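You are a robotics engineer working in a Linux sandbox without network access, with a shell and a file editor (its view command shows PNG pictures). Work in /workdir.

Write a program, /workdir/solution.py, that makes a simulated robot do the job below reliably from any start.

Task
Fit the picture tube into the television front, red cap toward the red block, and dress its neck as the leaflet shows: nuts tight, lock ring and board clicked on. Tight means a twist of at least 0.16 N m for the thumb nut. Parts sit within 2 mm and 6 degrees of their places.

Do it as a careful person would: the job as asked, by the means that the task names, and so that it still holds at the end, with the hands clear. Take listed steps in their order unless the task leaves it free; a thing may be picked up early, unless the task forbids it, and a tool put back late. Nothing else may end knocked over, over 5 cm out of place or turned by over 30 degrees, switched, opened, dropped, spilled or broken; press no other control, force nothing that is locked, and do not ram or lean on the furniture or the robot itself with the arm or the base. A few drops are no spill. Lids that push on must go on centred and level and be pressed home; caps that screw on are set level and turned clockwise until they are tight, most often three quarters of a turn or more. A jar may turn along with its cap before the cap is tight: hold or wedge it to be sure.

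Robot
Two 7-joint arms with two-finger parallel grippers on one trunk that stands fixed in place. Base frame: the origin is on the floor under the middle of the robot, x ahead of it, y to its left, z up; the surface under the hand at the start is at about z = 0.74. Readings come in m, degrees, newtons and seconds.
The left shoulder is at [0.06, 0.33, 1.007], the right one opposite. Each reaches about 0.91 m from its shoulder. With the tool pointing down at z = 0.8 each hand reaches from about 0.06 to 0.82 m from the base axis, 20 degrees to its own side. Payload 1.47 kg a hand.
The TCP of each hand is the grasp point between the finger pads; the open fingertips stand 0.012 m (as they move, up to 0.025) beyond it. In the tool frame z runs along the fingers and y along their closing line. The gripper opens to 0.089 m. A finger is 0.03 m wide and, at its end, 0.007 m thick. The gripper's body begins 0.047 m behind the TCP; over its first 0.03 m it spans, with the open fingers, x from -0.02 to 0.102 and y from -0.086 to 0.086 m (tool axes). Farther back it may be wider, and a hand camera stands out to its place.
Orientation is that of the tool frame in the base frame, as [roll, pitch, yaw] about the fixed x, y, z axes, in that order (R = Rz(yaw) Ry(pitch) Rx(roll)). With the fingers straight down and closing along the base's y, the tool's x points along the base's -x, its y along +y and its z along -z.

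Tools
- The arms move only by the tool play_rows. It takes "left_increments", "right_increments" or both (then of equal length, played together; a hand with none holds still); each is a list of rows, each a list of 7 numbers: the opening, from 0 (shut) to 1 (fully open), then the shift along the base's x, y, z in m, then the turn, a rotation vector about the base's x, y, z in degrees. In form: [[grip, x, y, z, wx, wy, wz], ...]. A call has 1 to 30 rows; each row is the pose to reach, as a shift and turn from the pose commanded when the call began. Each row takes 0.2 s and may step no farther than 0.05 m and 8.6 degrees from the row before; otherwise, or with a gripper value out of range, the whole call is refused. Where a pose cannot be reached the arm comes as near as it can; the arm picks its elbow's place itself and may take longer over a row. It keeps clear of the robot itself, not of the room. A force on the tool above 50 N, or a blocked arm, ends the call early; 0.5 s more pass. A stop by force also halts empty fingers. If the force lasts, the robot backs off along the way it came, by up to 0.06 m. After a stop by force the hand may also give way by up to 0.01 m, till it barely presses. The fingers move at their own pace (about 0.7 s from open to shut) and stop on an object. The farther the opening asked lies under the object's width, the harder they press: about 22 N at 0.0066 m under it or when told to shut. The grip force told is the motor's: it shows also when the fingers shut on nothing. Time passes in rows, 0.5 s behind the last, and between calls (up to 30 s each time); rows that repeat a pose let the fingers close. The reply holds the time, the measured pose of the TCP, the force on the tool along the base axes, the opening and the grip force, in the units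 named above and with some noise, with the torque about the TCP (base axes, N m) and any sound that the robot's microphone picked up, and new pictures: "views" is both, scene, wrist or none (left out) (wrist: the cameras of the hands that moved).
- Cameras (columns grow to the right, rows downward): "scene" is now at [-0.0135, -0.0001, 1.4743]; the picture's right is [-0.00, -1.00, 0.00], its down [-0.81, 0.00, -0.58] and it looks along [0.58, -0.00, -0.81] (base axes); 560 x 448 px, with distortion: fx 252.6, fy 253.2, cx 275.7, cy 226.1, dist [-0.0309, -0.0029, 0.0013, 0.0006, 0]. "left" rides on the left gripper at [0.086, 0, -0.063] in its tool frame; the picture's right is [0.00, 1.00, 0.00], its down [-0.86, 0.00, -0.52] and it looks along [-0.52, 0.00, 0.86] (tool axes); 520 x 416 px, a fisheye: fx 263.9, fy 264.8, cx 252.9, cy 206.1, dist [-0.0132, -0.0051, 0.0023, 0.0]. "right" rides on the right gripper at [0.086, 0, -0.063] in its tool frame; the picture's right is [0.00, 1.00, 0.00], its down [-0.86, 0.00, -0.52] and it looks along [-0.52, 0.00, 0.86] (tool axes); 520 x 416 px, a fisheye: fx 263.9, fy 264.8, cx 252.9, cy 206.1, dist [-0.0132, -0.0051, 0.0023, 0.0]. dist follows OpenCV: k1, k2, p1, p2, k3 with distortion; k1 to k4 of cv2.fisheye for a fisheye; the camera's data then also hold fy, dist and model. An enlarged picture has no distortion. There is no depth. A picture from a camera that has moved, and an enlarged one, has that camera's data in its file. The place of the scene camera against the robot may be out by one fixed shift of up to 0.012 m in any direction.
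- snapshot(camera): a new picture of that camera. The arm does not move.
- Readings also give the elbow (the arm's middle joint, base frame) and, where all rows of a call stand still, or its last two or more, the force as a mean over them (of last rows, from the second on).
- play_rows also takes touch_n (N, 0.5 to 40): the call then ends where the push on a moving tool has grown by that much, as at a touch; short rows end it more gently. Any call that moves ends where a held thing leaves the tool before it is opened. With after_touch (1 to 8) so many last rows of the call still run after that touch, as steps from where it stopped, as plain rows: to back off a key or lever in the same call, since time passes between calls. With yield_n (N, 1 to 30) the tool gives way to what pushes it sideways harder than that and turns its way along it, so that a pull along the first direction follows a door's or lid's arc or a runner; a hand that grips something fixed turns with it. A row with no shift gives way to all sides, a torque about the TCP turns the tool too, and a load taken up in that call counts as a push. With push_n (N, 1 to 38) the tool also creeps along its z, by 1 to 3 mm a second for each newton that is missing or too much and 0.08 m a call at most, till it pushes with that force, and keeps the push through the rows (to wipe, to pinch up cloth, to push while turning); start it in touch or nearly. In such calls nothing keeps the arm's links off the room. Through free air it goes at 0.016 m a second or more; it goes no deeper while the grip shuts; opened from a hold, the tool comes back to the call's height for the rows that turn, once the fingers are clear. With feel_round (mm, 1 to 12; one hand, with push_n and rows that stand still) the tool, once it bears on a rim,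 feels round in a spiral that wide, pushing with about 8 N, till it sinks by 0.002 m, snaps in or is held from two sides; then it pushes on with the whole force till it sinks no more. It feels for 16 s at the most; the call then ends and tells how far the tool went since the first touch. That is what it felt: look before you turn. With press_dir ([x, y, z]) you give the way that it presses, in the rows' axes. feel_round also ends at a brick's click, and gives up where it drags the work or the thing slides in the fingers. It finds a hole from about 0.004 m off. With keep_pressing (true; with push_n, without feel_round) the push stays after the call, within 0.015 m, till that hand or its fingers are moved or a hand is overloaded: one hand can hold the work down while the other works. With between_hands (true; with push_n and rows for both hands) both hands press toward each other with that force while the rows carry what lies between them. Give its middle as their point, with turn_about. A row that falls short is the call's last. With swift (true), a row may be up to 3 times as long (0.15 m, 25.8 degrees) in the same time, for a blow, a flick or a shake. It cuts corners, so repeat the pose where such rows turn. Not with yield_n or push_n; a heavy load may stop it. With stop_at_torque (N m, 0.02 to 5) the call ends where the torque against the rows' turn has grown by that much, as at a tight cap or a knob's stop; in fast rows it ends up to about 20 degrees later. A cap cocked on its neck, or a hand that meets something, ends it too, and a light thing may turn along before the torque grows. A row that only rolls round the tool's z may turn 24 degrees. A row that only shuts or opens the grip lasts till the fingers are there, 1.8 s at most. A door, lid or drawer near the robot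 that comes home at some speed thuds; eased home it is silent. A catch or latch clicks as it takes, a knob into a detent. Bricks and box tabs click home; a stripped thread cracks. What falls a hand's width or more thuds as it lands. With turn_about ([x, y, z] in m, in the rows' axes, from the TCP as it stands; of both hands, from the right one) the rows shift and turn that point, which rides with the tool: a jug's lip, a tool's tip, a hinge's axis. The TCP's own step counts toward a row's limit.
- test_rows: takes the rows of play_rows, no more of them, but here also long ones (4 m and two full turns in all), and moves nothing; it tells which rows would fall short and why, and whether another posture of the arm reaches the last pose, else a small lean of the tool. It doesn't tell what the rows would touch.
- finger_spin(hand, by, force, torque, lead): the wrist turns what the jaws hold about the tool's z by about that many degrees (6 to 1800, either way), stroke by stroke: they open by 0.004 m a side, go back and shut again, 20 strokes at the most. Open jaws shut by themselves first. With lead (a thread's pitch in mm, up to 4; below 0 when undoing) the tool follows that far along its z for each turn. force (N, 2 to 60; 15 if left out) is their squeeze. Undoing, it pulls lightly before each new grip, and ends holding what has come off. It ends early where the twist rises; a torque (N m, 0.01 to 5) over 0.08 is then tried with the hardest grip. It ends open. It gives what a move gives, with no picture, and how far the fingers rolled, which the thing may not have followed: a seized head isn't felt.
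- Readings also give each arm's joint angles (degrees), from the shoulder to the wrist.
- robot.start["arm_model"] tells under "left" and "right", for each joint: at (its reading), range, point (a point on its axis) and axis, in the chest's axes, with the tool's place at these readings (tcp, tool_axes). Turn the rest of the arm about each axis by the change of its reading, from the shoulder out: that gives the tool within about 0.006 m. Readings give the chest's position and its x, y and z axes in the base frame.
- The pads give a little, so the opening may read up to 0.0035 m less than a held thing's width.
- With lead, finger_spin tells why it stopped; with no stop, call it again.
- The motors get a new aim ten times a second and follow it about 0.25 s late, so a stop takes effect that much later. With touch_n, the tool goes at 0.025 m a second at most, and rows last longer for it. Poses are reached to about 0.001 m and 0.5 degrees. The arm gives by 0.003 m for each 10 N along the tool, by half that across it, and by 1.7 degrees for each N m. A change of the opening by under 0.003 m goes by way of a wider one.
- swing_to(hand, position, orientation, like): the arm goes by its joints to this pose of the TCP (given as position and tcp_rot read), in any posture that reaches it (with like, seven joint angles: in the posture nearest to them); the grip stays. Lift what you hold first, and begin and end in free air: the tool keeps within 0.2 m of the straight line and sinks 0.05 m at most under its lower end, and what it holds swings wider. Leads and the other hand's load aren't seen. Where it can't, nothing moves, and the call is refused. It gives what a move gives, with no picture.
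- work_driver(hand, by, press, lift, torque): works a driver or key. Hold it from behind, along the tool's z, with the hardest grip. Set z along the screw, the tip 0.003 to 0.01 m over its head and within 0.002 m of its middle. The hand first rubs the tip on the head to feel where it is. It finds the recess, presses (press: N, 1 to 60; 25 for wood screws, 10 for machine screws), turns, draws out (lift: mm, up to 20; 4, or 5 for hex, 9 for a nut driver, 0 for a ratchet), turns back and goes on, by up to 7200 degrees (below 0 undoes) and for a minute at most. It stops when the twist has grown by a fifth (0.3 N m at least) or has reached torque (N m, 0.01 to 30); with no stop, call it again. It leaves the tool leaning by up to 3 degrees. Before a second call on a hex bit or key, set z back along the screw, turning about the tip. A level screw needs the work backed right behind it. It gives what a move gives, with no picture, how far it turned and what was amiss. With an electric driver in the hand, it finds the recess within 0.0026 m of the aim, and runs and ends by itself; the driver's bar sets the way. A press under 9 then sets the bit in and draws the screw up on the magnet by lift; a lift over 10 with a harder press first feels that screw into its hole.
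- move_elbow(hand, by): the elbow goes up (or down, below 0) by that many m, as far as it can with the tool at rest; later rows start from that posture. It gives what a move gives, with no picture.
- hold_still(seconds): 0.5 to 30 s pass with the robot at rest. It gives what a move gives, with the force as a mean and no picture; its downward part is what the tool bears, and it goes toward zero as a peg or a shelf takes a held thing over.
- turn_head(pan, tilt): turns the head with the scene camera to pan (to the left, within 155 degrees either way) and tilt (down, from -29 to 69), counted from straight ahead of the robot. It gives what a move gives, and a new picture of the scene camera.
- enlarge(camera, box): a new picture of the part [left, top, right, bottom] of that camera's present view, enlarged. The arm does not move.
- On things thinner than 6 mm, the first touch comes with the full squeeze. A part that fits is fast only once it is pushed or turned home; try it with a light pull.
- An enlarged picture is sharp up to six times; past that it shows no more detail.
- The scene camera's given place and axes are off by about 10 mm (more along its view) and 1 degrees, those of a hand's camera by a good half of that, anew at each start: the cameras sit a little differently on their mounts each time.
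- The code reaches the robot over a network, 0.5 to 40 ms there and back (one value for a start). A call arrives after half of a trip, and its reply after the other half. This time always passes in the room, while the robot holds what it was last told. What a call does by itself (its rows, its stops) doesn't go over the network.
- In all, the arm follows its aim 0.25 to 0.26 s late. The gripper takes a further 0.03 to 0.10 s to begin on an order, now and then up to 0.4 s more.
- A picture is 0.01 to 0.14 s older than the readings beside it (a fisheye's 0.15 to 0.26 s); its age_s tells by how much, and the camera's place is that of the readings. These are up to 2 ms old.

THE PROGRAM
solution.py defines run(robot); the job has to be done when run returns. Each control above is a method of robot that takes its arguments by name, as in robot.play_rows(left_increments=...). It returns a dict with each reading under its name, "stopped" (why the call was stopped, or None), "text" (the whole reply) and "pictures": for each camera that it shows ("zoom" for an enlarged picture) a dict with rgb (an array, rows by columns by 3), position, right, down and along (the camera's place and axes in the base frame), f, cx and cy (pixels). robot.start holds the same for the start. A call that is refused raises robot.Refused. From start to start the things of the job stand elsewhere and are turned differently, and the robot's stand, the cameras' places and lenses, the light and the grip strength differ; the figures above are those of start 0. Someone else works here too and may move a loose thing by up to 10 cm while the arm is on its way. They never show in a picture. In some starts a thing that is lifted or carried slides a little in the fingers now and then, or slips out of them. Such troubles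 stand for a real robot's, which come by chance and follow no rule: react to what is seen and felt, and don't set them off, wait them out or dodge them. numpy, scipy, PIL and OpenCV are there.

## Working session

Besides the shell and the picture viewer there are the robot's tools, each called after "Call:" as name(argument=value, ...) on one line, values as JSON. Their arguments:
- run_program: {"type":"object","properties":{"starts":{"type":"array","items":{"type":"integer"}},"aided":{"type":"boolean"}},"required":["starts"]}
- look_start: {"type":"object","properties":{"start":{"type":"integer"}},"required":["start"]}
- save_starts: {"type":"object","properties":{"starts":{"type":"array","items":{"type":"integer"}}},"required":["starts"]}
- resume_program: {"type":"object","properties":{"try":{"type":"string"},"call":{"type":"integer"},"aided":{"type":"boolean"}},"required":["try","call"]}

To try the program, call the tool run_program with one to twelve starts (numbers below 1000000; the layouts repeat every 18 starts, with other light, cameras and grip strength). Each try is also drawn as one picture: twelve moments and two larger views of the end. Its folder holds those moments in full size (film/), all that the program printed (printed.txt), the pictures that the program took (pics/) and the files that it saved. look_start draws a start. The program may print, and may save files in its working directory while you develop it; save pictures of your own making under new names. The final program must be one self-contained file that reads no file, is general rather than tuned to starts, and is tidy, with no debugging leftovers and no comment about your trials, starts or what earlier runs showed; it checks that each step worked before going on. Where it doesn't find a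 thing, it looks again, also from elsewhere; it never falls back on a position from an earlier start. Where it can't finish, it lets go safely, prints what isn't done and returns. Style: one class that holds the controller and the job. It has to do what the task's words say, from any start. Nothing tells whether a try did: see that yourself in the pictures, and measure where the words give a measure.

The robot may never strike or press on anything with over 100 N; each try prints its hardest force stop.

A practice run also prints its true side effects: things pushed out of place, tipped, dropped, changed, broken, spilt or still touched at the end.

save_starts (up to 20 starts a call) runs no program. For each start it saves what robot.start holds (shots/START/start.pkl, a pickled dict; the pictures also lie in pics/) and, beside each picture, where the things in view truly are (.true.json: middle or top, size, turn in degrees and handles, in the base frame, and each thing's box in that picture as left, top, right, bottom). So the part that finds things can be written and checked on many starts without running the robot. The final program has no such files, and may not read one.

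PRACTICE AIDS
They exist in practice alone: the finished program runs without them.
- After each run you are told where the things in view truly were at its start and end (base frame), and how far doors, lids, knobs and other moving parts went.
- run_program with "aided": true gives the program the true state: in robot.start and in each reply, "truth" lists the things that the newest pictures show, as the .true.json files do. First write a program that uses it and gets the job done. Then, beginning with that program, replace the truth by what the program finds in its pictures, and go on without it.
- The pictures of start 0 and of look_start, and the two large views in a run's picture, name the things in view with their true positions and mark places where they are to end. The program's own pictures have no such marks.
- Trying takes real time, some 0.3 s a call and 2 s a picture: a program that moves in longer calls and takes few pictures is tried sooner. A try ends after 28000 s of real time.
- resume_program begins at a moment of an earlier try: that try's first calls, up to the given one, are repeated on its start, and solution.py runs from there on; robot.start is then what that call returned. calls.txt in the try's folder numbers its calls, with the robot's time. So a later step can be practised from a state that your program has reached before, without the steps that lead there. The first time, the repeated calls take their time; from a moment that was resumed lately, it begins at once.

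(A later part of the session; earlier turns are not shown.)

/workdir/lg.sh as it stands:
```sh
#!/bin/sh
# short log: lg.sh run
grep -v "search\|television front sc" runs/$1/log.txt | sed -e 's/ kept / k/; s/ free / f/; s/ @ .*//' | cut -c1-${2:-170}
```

Call:
run_program(starts=[5,2], aided=true)

```text
start 5: the program ran to its end; ended at 769 s after 366 calls; force stops 0; side effects: none; picture: runs/028_start5/film.png
truly, at the start (base frame, m): television front middle [0.515, 0.165, 0.764], turned -90.0 degrees; picture tube middle [0.527, 0.407, 0.839], turned -76.0 degrees; degaussing coil middle [0.65, -0.23, 0.754], turned -117.0 degrees; deflection yoke middle [0.574, -0.015, 0.781], turned -54.0 degrees; purple magnet ring middle [0.39, -0.09, 0.756], turned 0.0 degrees; purple magnet ring middle [0.465, -0.16, 0.756], turned 0.0 degrees; red magnet ring middle [0.465, -0.02, 0.756], turned 0.0 degrees; red magnet ring middle [0.39, -0.16, 0.756], turned 0.0 degrees; blue magnet ring middle [0.465, -0.23, 0.756], turned 0.0 degrees; blue magnet ring middle [0.39, -0.02, 0.756], turned 0.0 degrees; spacer ring middle [0.465, -0.09, 0.756], turned -90.0 degrees; thumb nut middle [0.381, 0.505, 0.757], turned -68.0 degrees; thumb nut middle [0.39, 0.455, 0.757], turned -90.0 degrees; thumb nut middle [0.39, 0.395, 0.757], turned -90.0 degrees; thumb nut middle [0.39, 0.335, 0.757], turned -90.0 degrees; lock ring middle [0.39, -0.23, 0.753], turned -90.0 degrees
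truly, at the end (base frame, m): television front middle [0.515, 0.165, 0.764], turned -90.0 degrees; picture tube middle [0.514, 0.165, 0.843], turned -90.0 degrees; degaussing coil middle [0.65, -0.23, 0.754], turned -117.0 degrees; deflection yoke middle [0.514, 0.164, 0.859], turned -69.0 degrees; purple magnet ring middle [0.513, 0.164, 0.866], turned -111.0 degrees; purple magnet ring middle [0.513, 0.164, 0.869], turned -90.0 degrees; red magnet ring middle [0.465, -0.02, 0.756], turned 0.0 degrees; red magnet ring middle [0.39, -0.16, 0.756], turned 0.0 degrees; blue magnet ring middle [0.465, -0.23, 0.756], turned 0.0 degrees; blue magnet ring middle [0.39, -0.02, 0.756], turned 0.0 degrees; spacer ring middle [0.465, -0.09, 0.756], turned -90.0 degrees; thumb nut middle [0.381, 0.505, 0.757], turned -68.0 degrees; thumb nut middle [0.39, 0.455, 0.757], turned -90.0 degrees; thumb nut middle [0.39, 0.395, 0.757], turned -90.0 degrees; thumb nut middle [0.39, 0.335, 0.757], turned -90.0 degrees; lock ring middle [0.39, -0.23, 0.753], turned -90.0 degrees
Stopped: the purple ring is not to be found within reach. Not done: purple ring, lock ring, board.

start 2: the program ran to its end; ended at 579 s after 262 calls; force stops 0; side effects: none; picture: runs/028_start2/film.png
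truly, at the start (base frame, m): television front middle [0.515, 0.065, 0.764], turned -90.0 degrees; picture tube middle [0.535, 0.325, 0.839], turned -90.0 degrees; degaussing coil middle [0.574, -0.403, 0.754], turned -88.0 degrees; deflection yoke middle [0.577, -0.102, 0.781], turned 71.0 degrees; purple magnet ring middle [0.39, -0.19, 0.756], turned 0.0 degrees; purple magnet ring middle [0.465, -0.26, 0.756], turned 0.0 degrees; red magnet ring middle [0.465, -0.12, 0.756], turned 0.0 degrees; red magnet ring middle [0.39, -0.26, 0.756], turned 0.0 degrees; blue magnet ring middle [0.465, -0.33, 0.756], turned 0.0 degrees; blue magnet ring middle [0.39, -0.12, 0.756], turned 0.0 degrees; spacer ring middle [0.465, -0.19, 0.756], turned -90.0 degrees; thumb nut middle [0.39, 0.415, 0.757], turned -90.0 degrees; thumb nut middle [0.39, 0.355, 0.757], turned -90.0 degrees; thumb nut middle [0.39, 0.295, 0.757], turned -90.0 degrees; thumb nut middle [0.382, 0.216, 0.757], turned -24.0 degrees; lock ring middle [0.39, -0.33, 0.753], turned -90.0 degrees
truly, at the end (base frame, m): television front middle [0.515, 0.065, 0.764], turned -90.0 degrees; picture tube middle [0.515, 0.064, 0.843], turned -90.0 degrees; degaussing coil middle [0.574, -0.403, 0.754], turned -88.0 degrees; deflection yoke middle [0.515, 0.064, 0.859], turned 77.0 degrees; purple magnet ring middle [0.515, 0.064, 0.869], turned 90.0 degrees; purple magnet ring middle [0.514, 0.064, 0.866], turned 90.0 degrees; red magnet ring middle [0.465, -0.12, 0.756], turned 0.0 degrees; red magnet ring middle [0.39, -0.26, 0.756], turned 0.0 degrees; blue magnet ring middle [0.465, -0.33, 0.756], turned 0.0 degrees; blue magnet ring middle [0.39, -0.12, 0.756], turned 0.0 degrees; spacer ring middle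 [0.465, -0.19, 0.756], turned -90.0 degrees; thumb nut middle [0.39, 0.415, 0.757], turned -90.0 degrees; thumb nut middle [0.39, 0.355, 0.757], turned -90.0 degrees; thumb nut middle [0.39, 0.295, 0.757], turned -90.0 degrees; thumb nut middle [0.382, 0.216, 0.757], turned -24.0 degrees; lock ring middle [0.515, 0.064, 0.894], turned -22.0 degrees
```

```bash
cd /workdir; ./lg.sh 028_start2 210 | sed -n '/===== purple/,$p' | grep -v "^.......plan\|load change\|elbow" | cut -c1-150 | head -50; echo; ./lg.sh 028_start5 210 | sed -n '/===== purple/,$p' | grep -v "load change\|elbow" | cut -c1-150 | head -24; awk '$1>225 && $1<345' runs/028_start5/moves.txt | grep " n3 " | cut -c1-125
```

```text
 212.0 ===== purple ring (0, 0, 118)
 223.3   see#23 purple ring sc 1.81 k(-0.45 4.64 0.00 y-0.0 t0.0) 0.98 f(0.16 -0.01 0.23 y0.0 t0.0) 0.99 
 242.2   see#24 purple ring sc 1.53 k(-0.26 -0.20 0.00 y-0.1 t0.0) 0.93 f(0.29 -0.00 0.30 y-0.0 t0.2) 0.94 
 252.8 DROPPED purple ring 165 w 22.1
 252.8   insert purple ring left 40.42 drop 5.5 clicked False F [0.4, -0.5, -0.2]
 272.9   see#26 purple ring sc 0.35 k(0.79 0.55 -0.00 y-2.1 t0.0) 0.16 f(-1.38 5.28 -4.85 y-1.8 t4.5) 0.25 FREE
 272.9   set_down w 40.5
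 288.1   set down at 366.5 57.3 747.1 y0.0 t0.0 tw -52 tilt 0 [50.9, 18.5, 0.8, 122.4, -0.5, 39.4, 52.3]
 290.1   see#27 purple ring sc 1.71 k(-2.69 -1.91 0.00 y-6.2 t0.0) 0.89 f(-0.30 -0.04 -0.40 y0.0 t0.1) 0.87 
 309.7   see#28 purple ring sc 1.53 k(-0.28 -0.26 -0.00 y0.2 t0.0) 0.90 f(0.16 -0.01 0.16 y0.0 t0.8) 0.91 
 319.8   insert purple ring left 20.39 drop 5.5 clicked False F [-0.1, 0.3, -0.2]
 323.4   see#30 purple ring sc 1.54 k(-0.04 -0.01 -0.00 y0.1 t0.0) 0.91 f(0.21 -0.02 0.22 y0.0 t0.9) 0.91 
 333.4   insert purple ring left 20.79 drop 5.5 clicked False F [0.4, -0.8, -0.2]
 336.9   see#32 purple ring sc 1.53 k(0.02 0.03 -0.00 y0.0 t0.0) 0.82 f(0.15 -0.04 0.23 y0.0 t0.9) 0.93 
 349.5   insert purple ring left -0.01 drop 5.5 clicked False F [-0.5, -0.7, 0.1]
 353.1   see#34 purple ring sc 1.00 k(-1.06 0.92 0.00 y0.5 t0.0) 0.60 f(-0.11 -0.03 -0.97 y0.2 t2.6) 0.73 
 353.1   PLACED (-1.06 0.92 0.00 y0.5 t0.0)
 353.1 ===== purple ring (0, 0, 121)
 361.6   see#35 purple ring sc 1.79 k(-1.45 3.58 0.00 y-0.1 t0.0) 0.96 f(0.22 -0.01 0.31 y0.0 t0.1) 0.99 
 380.1   see#36 purple ring sc 1.50 k(-0.40 -0.27 0.00 y0.2 t0.0) 0.55 f(0.63 0.15 0.85 y0.0 t2.5) 0.88 FREE
 390.8 DROPPED purple ring 199 w 0.2
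 390.8   insert purple ring left 72.33 drop 6.2 clicked False F [0.7, 0.5, 0.0]
 410.7   see#38 purple ring sc 1.54 k(-0.00 -0.21 0.00 y1.1 t0.0) 0.92 f(-0.29 -0.01 -0.31 y-0.0 t0.4) 0.93 
 423.8   insert purple ring left 0.20 drop 5.5 clicked False F [-0.7, -0.1, -0.2]
 427.2   see#40 purple ring sc 0.96 k(-0.33 -0.50 0.00 y-0.2 t0.0) 0.90 f(-0.86 -0.10 -1.19 y0.5 t2.5) 0.66 
 427.2   PLACED (-0.33 -0.50 0.00 y-0.2 t0.0)
 427.2 ===== lock ring (0, 0, 140)
 435.6   see#41 lock ring sc 1.44 k(0.62 5.60 0.00 y0.0 t0.0) 0.90 f(0.06 0.03 0.10 y-0.0 t0.0) 0.91 
 441.6   see#42 lock ring sc 1.46 k(-0.36 0.30 0.00 y0.0 t0.0) 0.95 f(0.15 -0.23 0.35 y-0.0 t0.1) 0.95 
 458.2   see#43 lock ring sc 1.33 k(-0.24 0.04 -0.00 y0.0 t0.0) 0.76 f(0.42 -0.70 0.82 y-0.0 t0.2) 0.85 FREE
 470.8 DROPPED lock ring 165 w 22.5
 470.8   insert lock ring left 24.94 drop 0.0 clicked False F [0.2, -0.8, 1.7]
 487.6   see#45 lock ring sc 1.26 k(-0.60 0.21 0.00 y0.0 t0.0) 0.56 f(0.67 -0.47 1.11 y-0.1 t1.1) 0.87 FREE
 501.9   insert lock ring left -0.27 drop 0.0 clicked True F [-4.6, -2.9, 11.3]
 505.7   see#47 lock ring sc 1.33 k(-0.27 0.29 0.00 y-0.0 t0.0) 0.97 f(-0.00 0.01 -0.09 y0.0 t0.2) 0.97 
 505.7   PLACED (-0.27 0.29 0.00 y-0.0 t0.0)
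 505.7 ===== board (0, 0, 180)
 516.2   see#48 board sc 1.39 k(3.82 -8.17 0.00 y0.0 t0.0) 0.87 f(-0.11 0.54 0.54 y0.1 t0.4) 0.78 
 534.6   see#49 board sc 1.17 k(-0.03 -1.08 0.00 y-0.5 t0.0) 0.48 f(0.01 1.10 1.07 y0.1 t1.8) 0.76 FREE
 545.0 DROPPED board 199 w 0.0
 545.0   insert board left 18.73 drop 0.0 clicked False F [-0.3, -0.8, -0.1]
 561.5   see#51 board sc 1.11 k(-0.18 0.37 0.00 y-0.1 t0.0) 0.55 f(0.25 -0.23 1.46 y0.3 t2.2) 0.82 FREE
 570.2   !! left n17 {'touch_n': 16.0} at 515.5 64.3 967.0 y-0.3 t1.8 err [1.  0.3 7.7] F [-2.9, 1.8, 12.2] M [0.09, 0.37, 0.02] w 25.9 J 42 10 -12 10
 570.2   insert board left 0.06 drop 0.0 clicked True F [-2.9, 1.8, 12.2]
 574.1   see#53 board sc 1.48 k(-0.42 -0.11 0.00 y-0.1 t0.0) 0.93 f(-0.05 -0.17 -0.43 y-0.2 t1.1) 0.93 
 574.1   PLACED (-0.42 -0.11 0.00 y-0.1 t0.0)
 578.9 end; cpu 93

 216.2 ===== purple ring (0, 0, 118)
 216.2 plan purple ring left cost 6.51 tw 51>-70 lean 0  0.1s
 222.6   see#22 purple ring sc 1.74 k(-7.91 -6.53 0.00 y0.1 t0.0) 0.91 f(0.38 0.04 0.42 y-0.0 t0.1) 0.94 
 222.6 plan purple ring left cost 7.13 tw 52>-70 lean 0  0.1s
 241.7   see#23 purple ring sc 1.48 k(-1.43 0.87 -0.01 y1.5 t0.0) 0.59 f(1.59 -0.63 0.98 y-1.7 t2.4) 0.94 FREE
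 253.4 DROPPED purple ring 165 w 23.1
 253.4   insert purple ring left 41.66 drop 5.9 clicked False F [-1.3, -0.3, -0.1]
 256.4 plan purple ring left cost 9.94 tw -70>-70 lean 0  0.1s
 274.0 plan purple ring left cost 4.14 tw -70>-70 lean 0  0.1s
 290.0 plan purple ring left cost 9.94 tw -70>-70 lean 0  0.1s
 307.3 plan purple ring left cost 4.14 tw -70>-70 lean 0  0.1s
 323.6 plan purple ring left cost 9.94 tw -70>-70 lean 0  0.1s
 347.4 plan purple ring left cost 6.68 tw 49>-70 lean 0  0.0s
 358.9   see#25 purple ring sc 1.78 k(-7.89 -9.19 0.00 y-0.1 t0.0) 0.90 f(0.10 0.01 0.12 y-0.0 t0.1) 0.94 
 358.9 plan purple ring left cost 7.41 tw 50>-70 lean 0  0.0s
 378.7   see#26 purple ring sc 1.47 k(-1.07 0.96 0.01 y1.9 t0.0) 0.56 f(0.92 -0.66 0.45 y-1.7 t2.8) 0.93 FREE
 387.9   insert purple ring left 24.60 drop 6.2 clicked False F [-0.6, 0.2, 0.4]
 391.5   see#28 purple ring sc 1.48 k(-0.01 0.01 -0.00 y-0.0 t0.0) 0.93 f(0.04 0.00 0.03 y0.0 t0.1) 0.93 
 404.1   insert purple ring left -0.31 drop 6.2 clicked False F [0.9, -0.1, -0.4]
 407.5   see#30 purple ring sc 0.90 k(-2.29 -0.67 0.00 y-1.0 t0.0) 0.50 f(1.71 -0.22 2.25 y0.9 t1.0) 0.75 
 407.5   PLACED (-2.29 -0.67 0.00 y-1.0 t0.0)
 407.5 ===== purple ring (0, 0, 121)
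 426.0   TRI#31 purple ring 0.64 674.0 208.0 757.7 y119.4 t32.2 slant 32 low -0.0
 435.4 plan purple ring left cost 5.52 tw 55>-70 lean 0  0.1s
 230.9 left n3  at 389.0 -89.8 775.6 y0.1 t0.3 err [-0.5 -0.   0.5] F [0.5, 0.0, 0.1] M [-0.01, 0.01, 0.01] w 40.8 J 38 29 14
 233.1 left n3  at 389.0 -89.8 775.6 y0.1 t0.3 err [-0.5 -0.   0.5] F [0.8, 0.3, -0.2] M [0.01, 0.0, -0.02] w 40.8 J 38 29 14
 253.4 left n3  at 517.0 165.2 932.4 y-89.7 t2.3 err [-0.3 -0.1  0.6] F [-1.3, -0.3, -0.1] M [-0.01, -0.08, 0.0] w 23.1 J 14 
 267.4 left n3  at 515.3 164.6 889.9 y-89.7 t0.9 err [1.1 0.1 1.4] F [1.1, 0.6, 2.6] M [0.01, -0.3, 0.05] w 35.1 J 14 7 7 122
 269.7 left n3  at 514.7 164.0 889.9 y-90.0 t0.8 err [ 0.5 -0.5  1.4] F [1.8, -1.0, 3.3] M [0.04, -0.21, -0.02] w 34.8 J 14 7
 284.1 left n3  at 514.0 165.5 907.5 y-89.9 t0.4 err [-0.2  1.  -0. ] F [-1.5, 0.1, 0.0] M [0.01, -0.09, -0.03] w 29.6 J 13 6
 286.6 left n3  at 514.1 165.4 907.8 y-89.9 t0.6 err [-0.1  0.9  0.3] F [1.0, 0.2, 0.0] M [-0.03, -0.11, 0.03] w 28.9 J 13 6 
 300.9 left n3  at 514.6 164.5 889.9 y-89.8 t0.5 err [ 0.4 -0.   1.4] F [3.0, -1.2, 2.9] M [-0.01, -0.1, 0.02] w 33.7 J 13 8 
 303.4 left n3  at 514.7 163.9 889.6 y-90.2 t0.3 err [ 0.5 -0.6  1.1] F [2.0, -0.2, 2.5] M [0.0, -0.14, -0.02] w 34.5 J 13 8 
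 317.4 left n3  at 513.6 164.5 907.4 y-90.0 t0.6 err [-0.6 -0.  -0.1] F [-1.1, 0.8, -0.1] M [0.03, -0.27, -0.01] w 29.4 J 13 
 319.9 left n3  at 513.8 164.6 908.3 y-89.9 t0.4 err [-0.4  0.1  0.8] F [0.4, 0.5, 0.7] M [-0.02, -0.09, 0.04] w 29.4 J 13 6 
 334.8 left n3  at 515.5 164.8 889.8 y-89.9 t0.4 err [1.3 0.3 1.3] F [0.3, 0.3, 4.3] M [-0.01, -0.02, 0.02] w 33.5 J 12 8 8 1
 337.5 left n3  at 515.4 164.6 889.7 y-90.1 t0.2 err [1.2 0.1 1.2] F [-2.2, 0.2, 5.2] M [0.03, -0.14, -0.02] w 33.4 J 12 8 8 
```

```bash
cd /workdir && ./build.sh && wc -l solution.py src/*.py && cat build.sh && cat lg.sh && cat src/90_dev.py
```

```text
  1510 solution.py
   179 src/10_head.py
   117 src/20_parts.py
   355 src/30_see.py
   269 src/40_move.py
   521 src/50_job.py
    69 src/90_dev.py
  3020 total
#!/bin/sh
cd /workdir && cat src/10_head.py src/20_parts.py src/30_see.py src/40_move.py src/50_job.py src/90_dev.py $1 > solution.py && python -m py_compile solution.py
#!/bin/sh
# short log: lg.sh run
grep -v "search\|television front sc" runs/$1/log.txt | sed -e 's/ kept / k/; s/ free / f/; s/ @ .*//' | cut -c1-${2:-170}


# ======== development only ========
import pickle, time, traceback, os
def _d(p): return '%.1f %.1f %.1f y%.1f t%.1f'%(*(p[:3,3]*1000),heading(p[:,0]),tilt(p))
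def _r(a,b):
    q=inv(a)@b; return '(%.2f %.2f %.2f y%.1f t%.1f)'%(*(q[:3,3]*1000),heading(q[:,0]),tilt(q))
class Dev(TelevisionAssembler):
    n=0
    def p(s,*a):
        with open('log.txt','a') as f: print('%6.1f'%s.state['t'],*a,file=f)
    def note(s,view,kind,guess,score,kept,ks,free,fs,pose):
        s.n+=1
        s.p('  see#%d'%s.n,kind.name,'sc %.2f'%score,'kept',_r(guess,kept),'%.2f'%ks,'free',_r(kept,free),'%.2f'%fs,'FREE' if pose is free else '','@',_d(pose))
        v=dict(vars(view)); v['rgb']=cv2.imencode('.jpg',np.uint8(view.rgb+.5),[cv2.IMWRITE_JPEG_QUALITY,95,cv2.IMWRITE_JPEG_SAMPLING_FACTOR,cv2.IMWRITE_JPEG_SAMPLING_FACTOR_444])[1]
        with open('views.pkl','ab') as f: pickle.dump(dict(n=s.n,view=v,kind=kind.name,rim=kind is RIM,solids=kind.solids,guess=guess,pose=pose,t=s.state['t'],held=bool(s.load)),f)
    def note_triangulation(s,views,thing,pose,score):
        s.p('  TRI#%d'%(s.n+1),thing.kind.name,'%.2f'%score,_d(pose),'slant %.0f'%np.degrees(np.arccos(pose[2,2])),'low %.1f'%((apply(pose,thing.kind.body*MM)[:,2].min()-s.front[2,3])/MM))
        with open('tri.pkl','ab') as f: pickle.dump(dict(n=s.n+1,kind=thing.kind.name,guess=thing.pose,pose=pose,front=s.front,mat=s.mat,standing=[(k.name,p) for k,p in s.standing(thing)]),f)
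        p,s.p=s.p,lambda *a:None
        for v in views: s.note(v,thing.kind,thing.pose,0,pose,0,pose,0,pose)
        del s.p
    def plan_righting(s,thing,tried,lr):
        t=time.process_time(); m=super().plan_righting(thing,tried,lr)
        s.p('  righting',m and (m.hand,'cost %.1f'%m.cost,_d(m.tool),'tw %.0f'%s.twist(m.hand,m.tool),'w %.1f'%m.width,'end %.0f'%m.lean),'%.1fs'%(time.process_time()-t)); return m
    def set_down(s,spot=None):
        l=s.load; s.p('  set_down w %.1f'%s.width(l.hand)); super().set_down(spot); s.p('  set down at',_d(l.thing.pose),'tw %.0f'%s.twist(l.hand,s.tool(l.hand)),'tilt %.0f'%tilt(s.tool(l.hand)),s.state[l.hand+'_joint angles'])
    def note_search(s,view,kind,found):
        s.p('  search',kind.name,' | '.join('%.2f %.0f %.0f'%(sc,*p[:2,3]*1000) for p,sc in found[:6]))
        if view.tool is None and not hasattr(view,'saved'):
            view.saved=1; cv2.imwrite('top_%d.jpg'%s.state['t'],np.uint8(view.rgb[...,::-1]))
    def note_calibration(s,hand,c,e,front): s.p('calib',hand,np.round(c[:6],2),'rms %.2f in %.2f'%(np.median(abs(e))*1.48,np.mean(abs(e)<1)),_d(front))
    def note_neck(s,o): s.p('neck',np.round(o,2).tolist())
    def note_load(s,a,b): s.p('  load change',_r(a,b),'w %.1f'%s.width(s.load.hand),'F',s.state[s.load.hand+'_finger_force'])
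    def note_insert(s,k,left,drop): s.p('  insert',k.name,'left %.2f'%left,'drop %.1f'%drop,'clicked',s.clicked,'F',s.state[s.load.hand+'_force'])
    def note_stroke(s,span,t,st,tq,snug):
        if st or snug or tq>0.07: s.trace.append('%.0f:%.2f%s'%(t,tq,'S' if st else ''))
        s.span=span
    def tighten(s,hand,seat):
        s.trace=[]; s.span=0
        try: super().tighten(hand,seat)
        finally: s.p('  tighten span %.0f'%s.span,' '.join(s.trace))
    def release(s,hand,kind,height):
        super().release(hand,kind,height); s.last=hand
    def note_placed(s,a,b): s.p('  PLACED',None if b is None else _r(a,b))
    def plan(s,thing,seats):
        t=time.process_time(); m=super().plan(thing,seats)
        if m is None: s.p('plan NONE',thing.kind.name,_d(thing.pose)); return m
        s.p('plan',thing.kind.name,m.hand,'cost %.2f'%m.cost,'tw %.0f>%.0f'%(s.twist(m.hand,thing.pose@m.grip),s.twist(m.hand,m.goal@m.grip)),'lean %.0f'%tilt(m.grip),'RELAY '+_d(m.goal) if m.seat is None else '','%.1fs'%(time.process_time()-t)); return m
    def play(s,hand,poses,**o):
        r=super().play(hand,poses,**o); st=s.state; e=(s.tool(hand)[:3,3]-poses[-1][:3,3])*1000
        line='%s n%d %s at %s err %s F %s M %s w %.1f J %s %s %s'%(hand,len(poses),o or '',_d(s.tool(hand)),np.round(e,1),st[hand+'_force'],st[hand+'_moment'],s.width(hand),' '.join('%.0f'%j for j in st[hand+'_joint angles']),st.get('heard') or '',(r or '')[:110])
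        with open('moves.txt','a') as f: f.write('%6.1f %s\n'%(st['t'],line))
        if st.get('heard') or (r and 'asked' not in r): s.p('  !!',line,r or '',[l for l in st['text'].split(chr(10)) if 'reach' in l])
        return r
    def lift_elbow(s,hand):
        a=s.state; super().lift_elbow(hand)
        if a is not s.state: s.p('  elbow',hand,np.int32(a[hand+'_joint angles']),'>',np.int32(s.state[hand+'_joint angles']),s.state['stopped'] or '')
    def install(s,kind,place):
        s.p('=====',kind.name,place); h=super().install(kind,place)
        if kind.snaps or kind is NUT:
            g=shifted(s.front@s.fitted[-1][1],z=-0.005*(kind is NUT)); s.note_placed(g,s.look(h,on_neck(kind,place[2]),g,True))
        return h
def run(robot):
    d=Dev(robot)
    if 'ONLY' in globals(): ONLY(d)
    try: d.run()
    except Exception: traceback.print_exc()
    d.p('end; cpu %.0f'%time.process_time())
```

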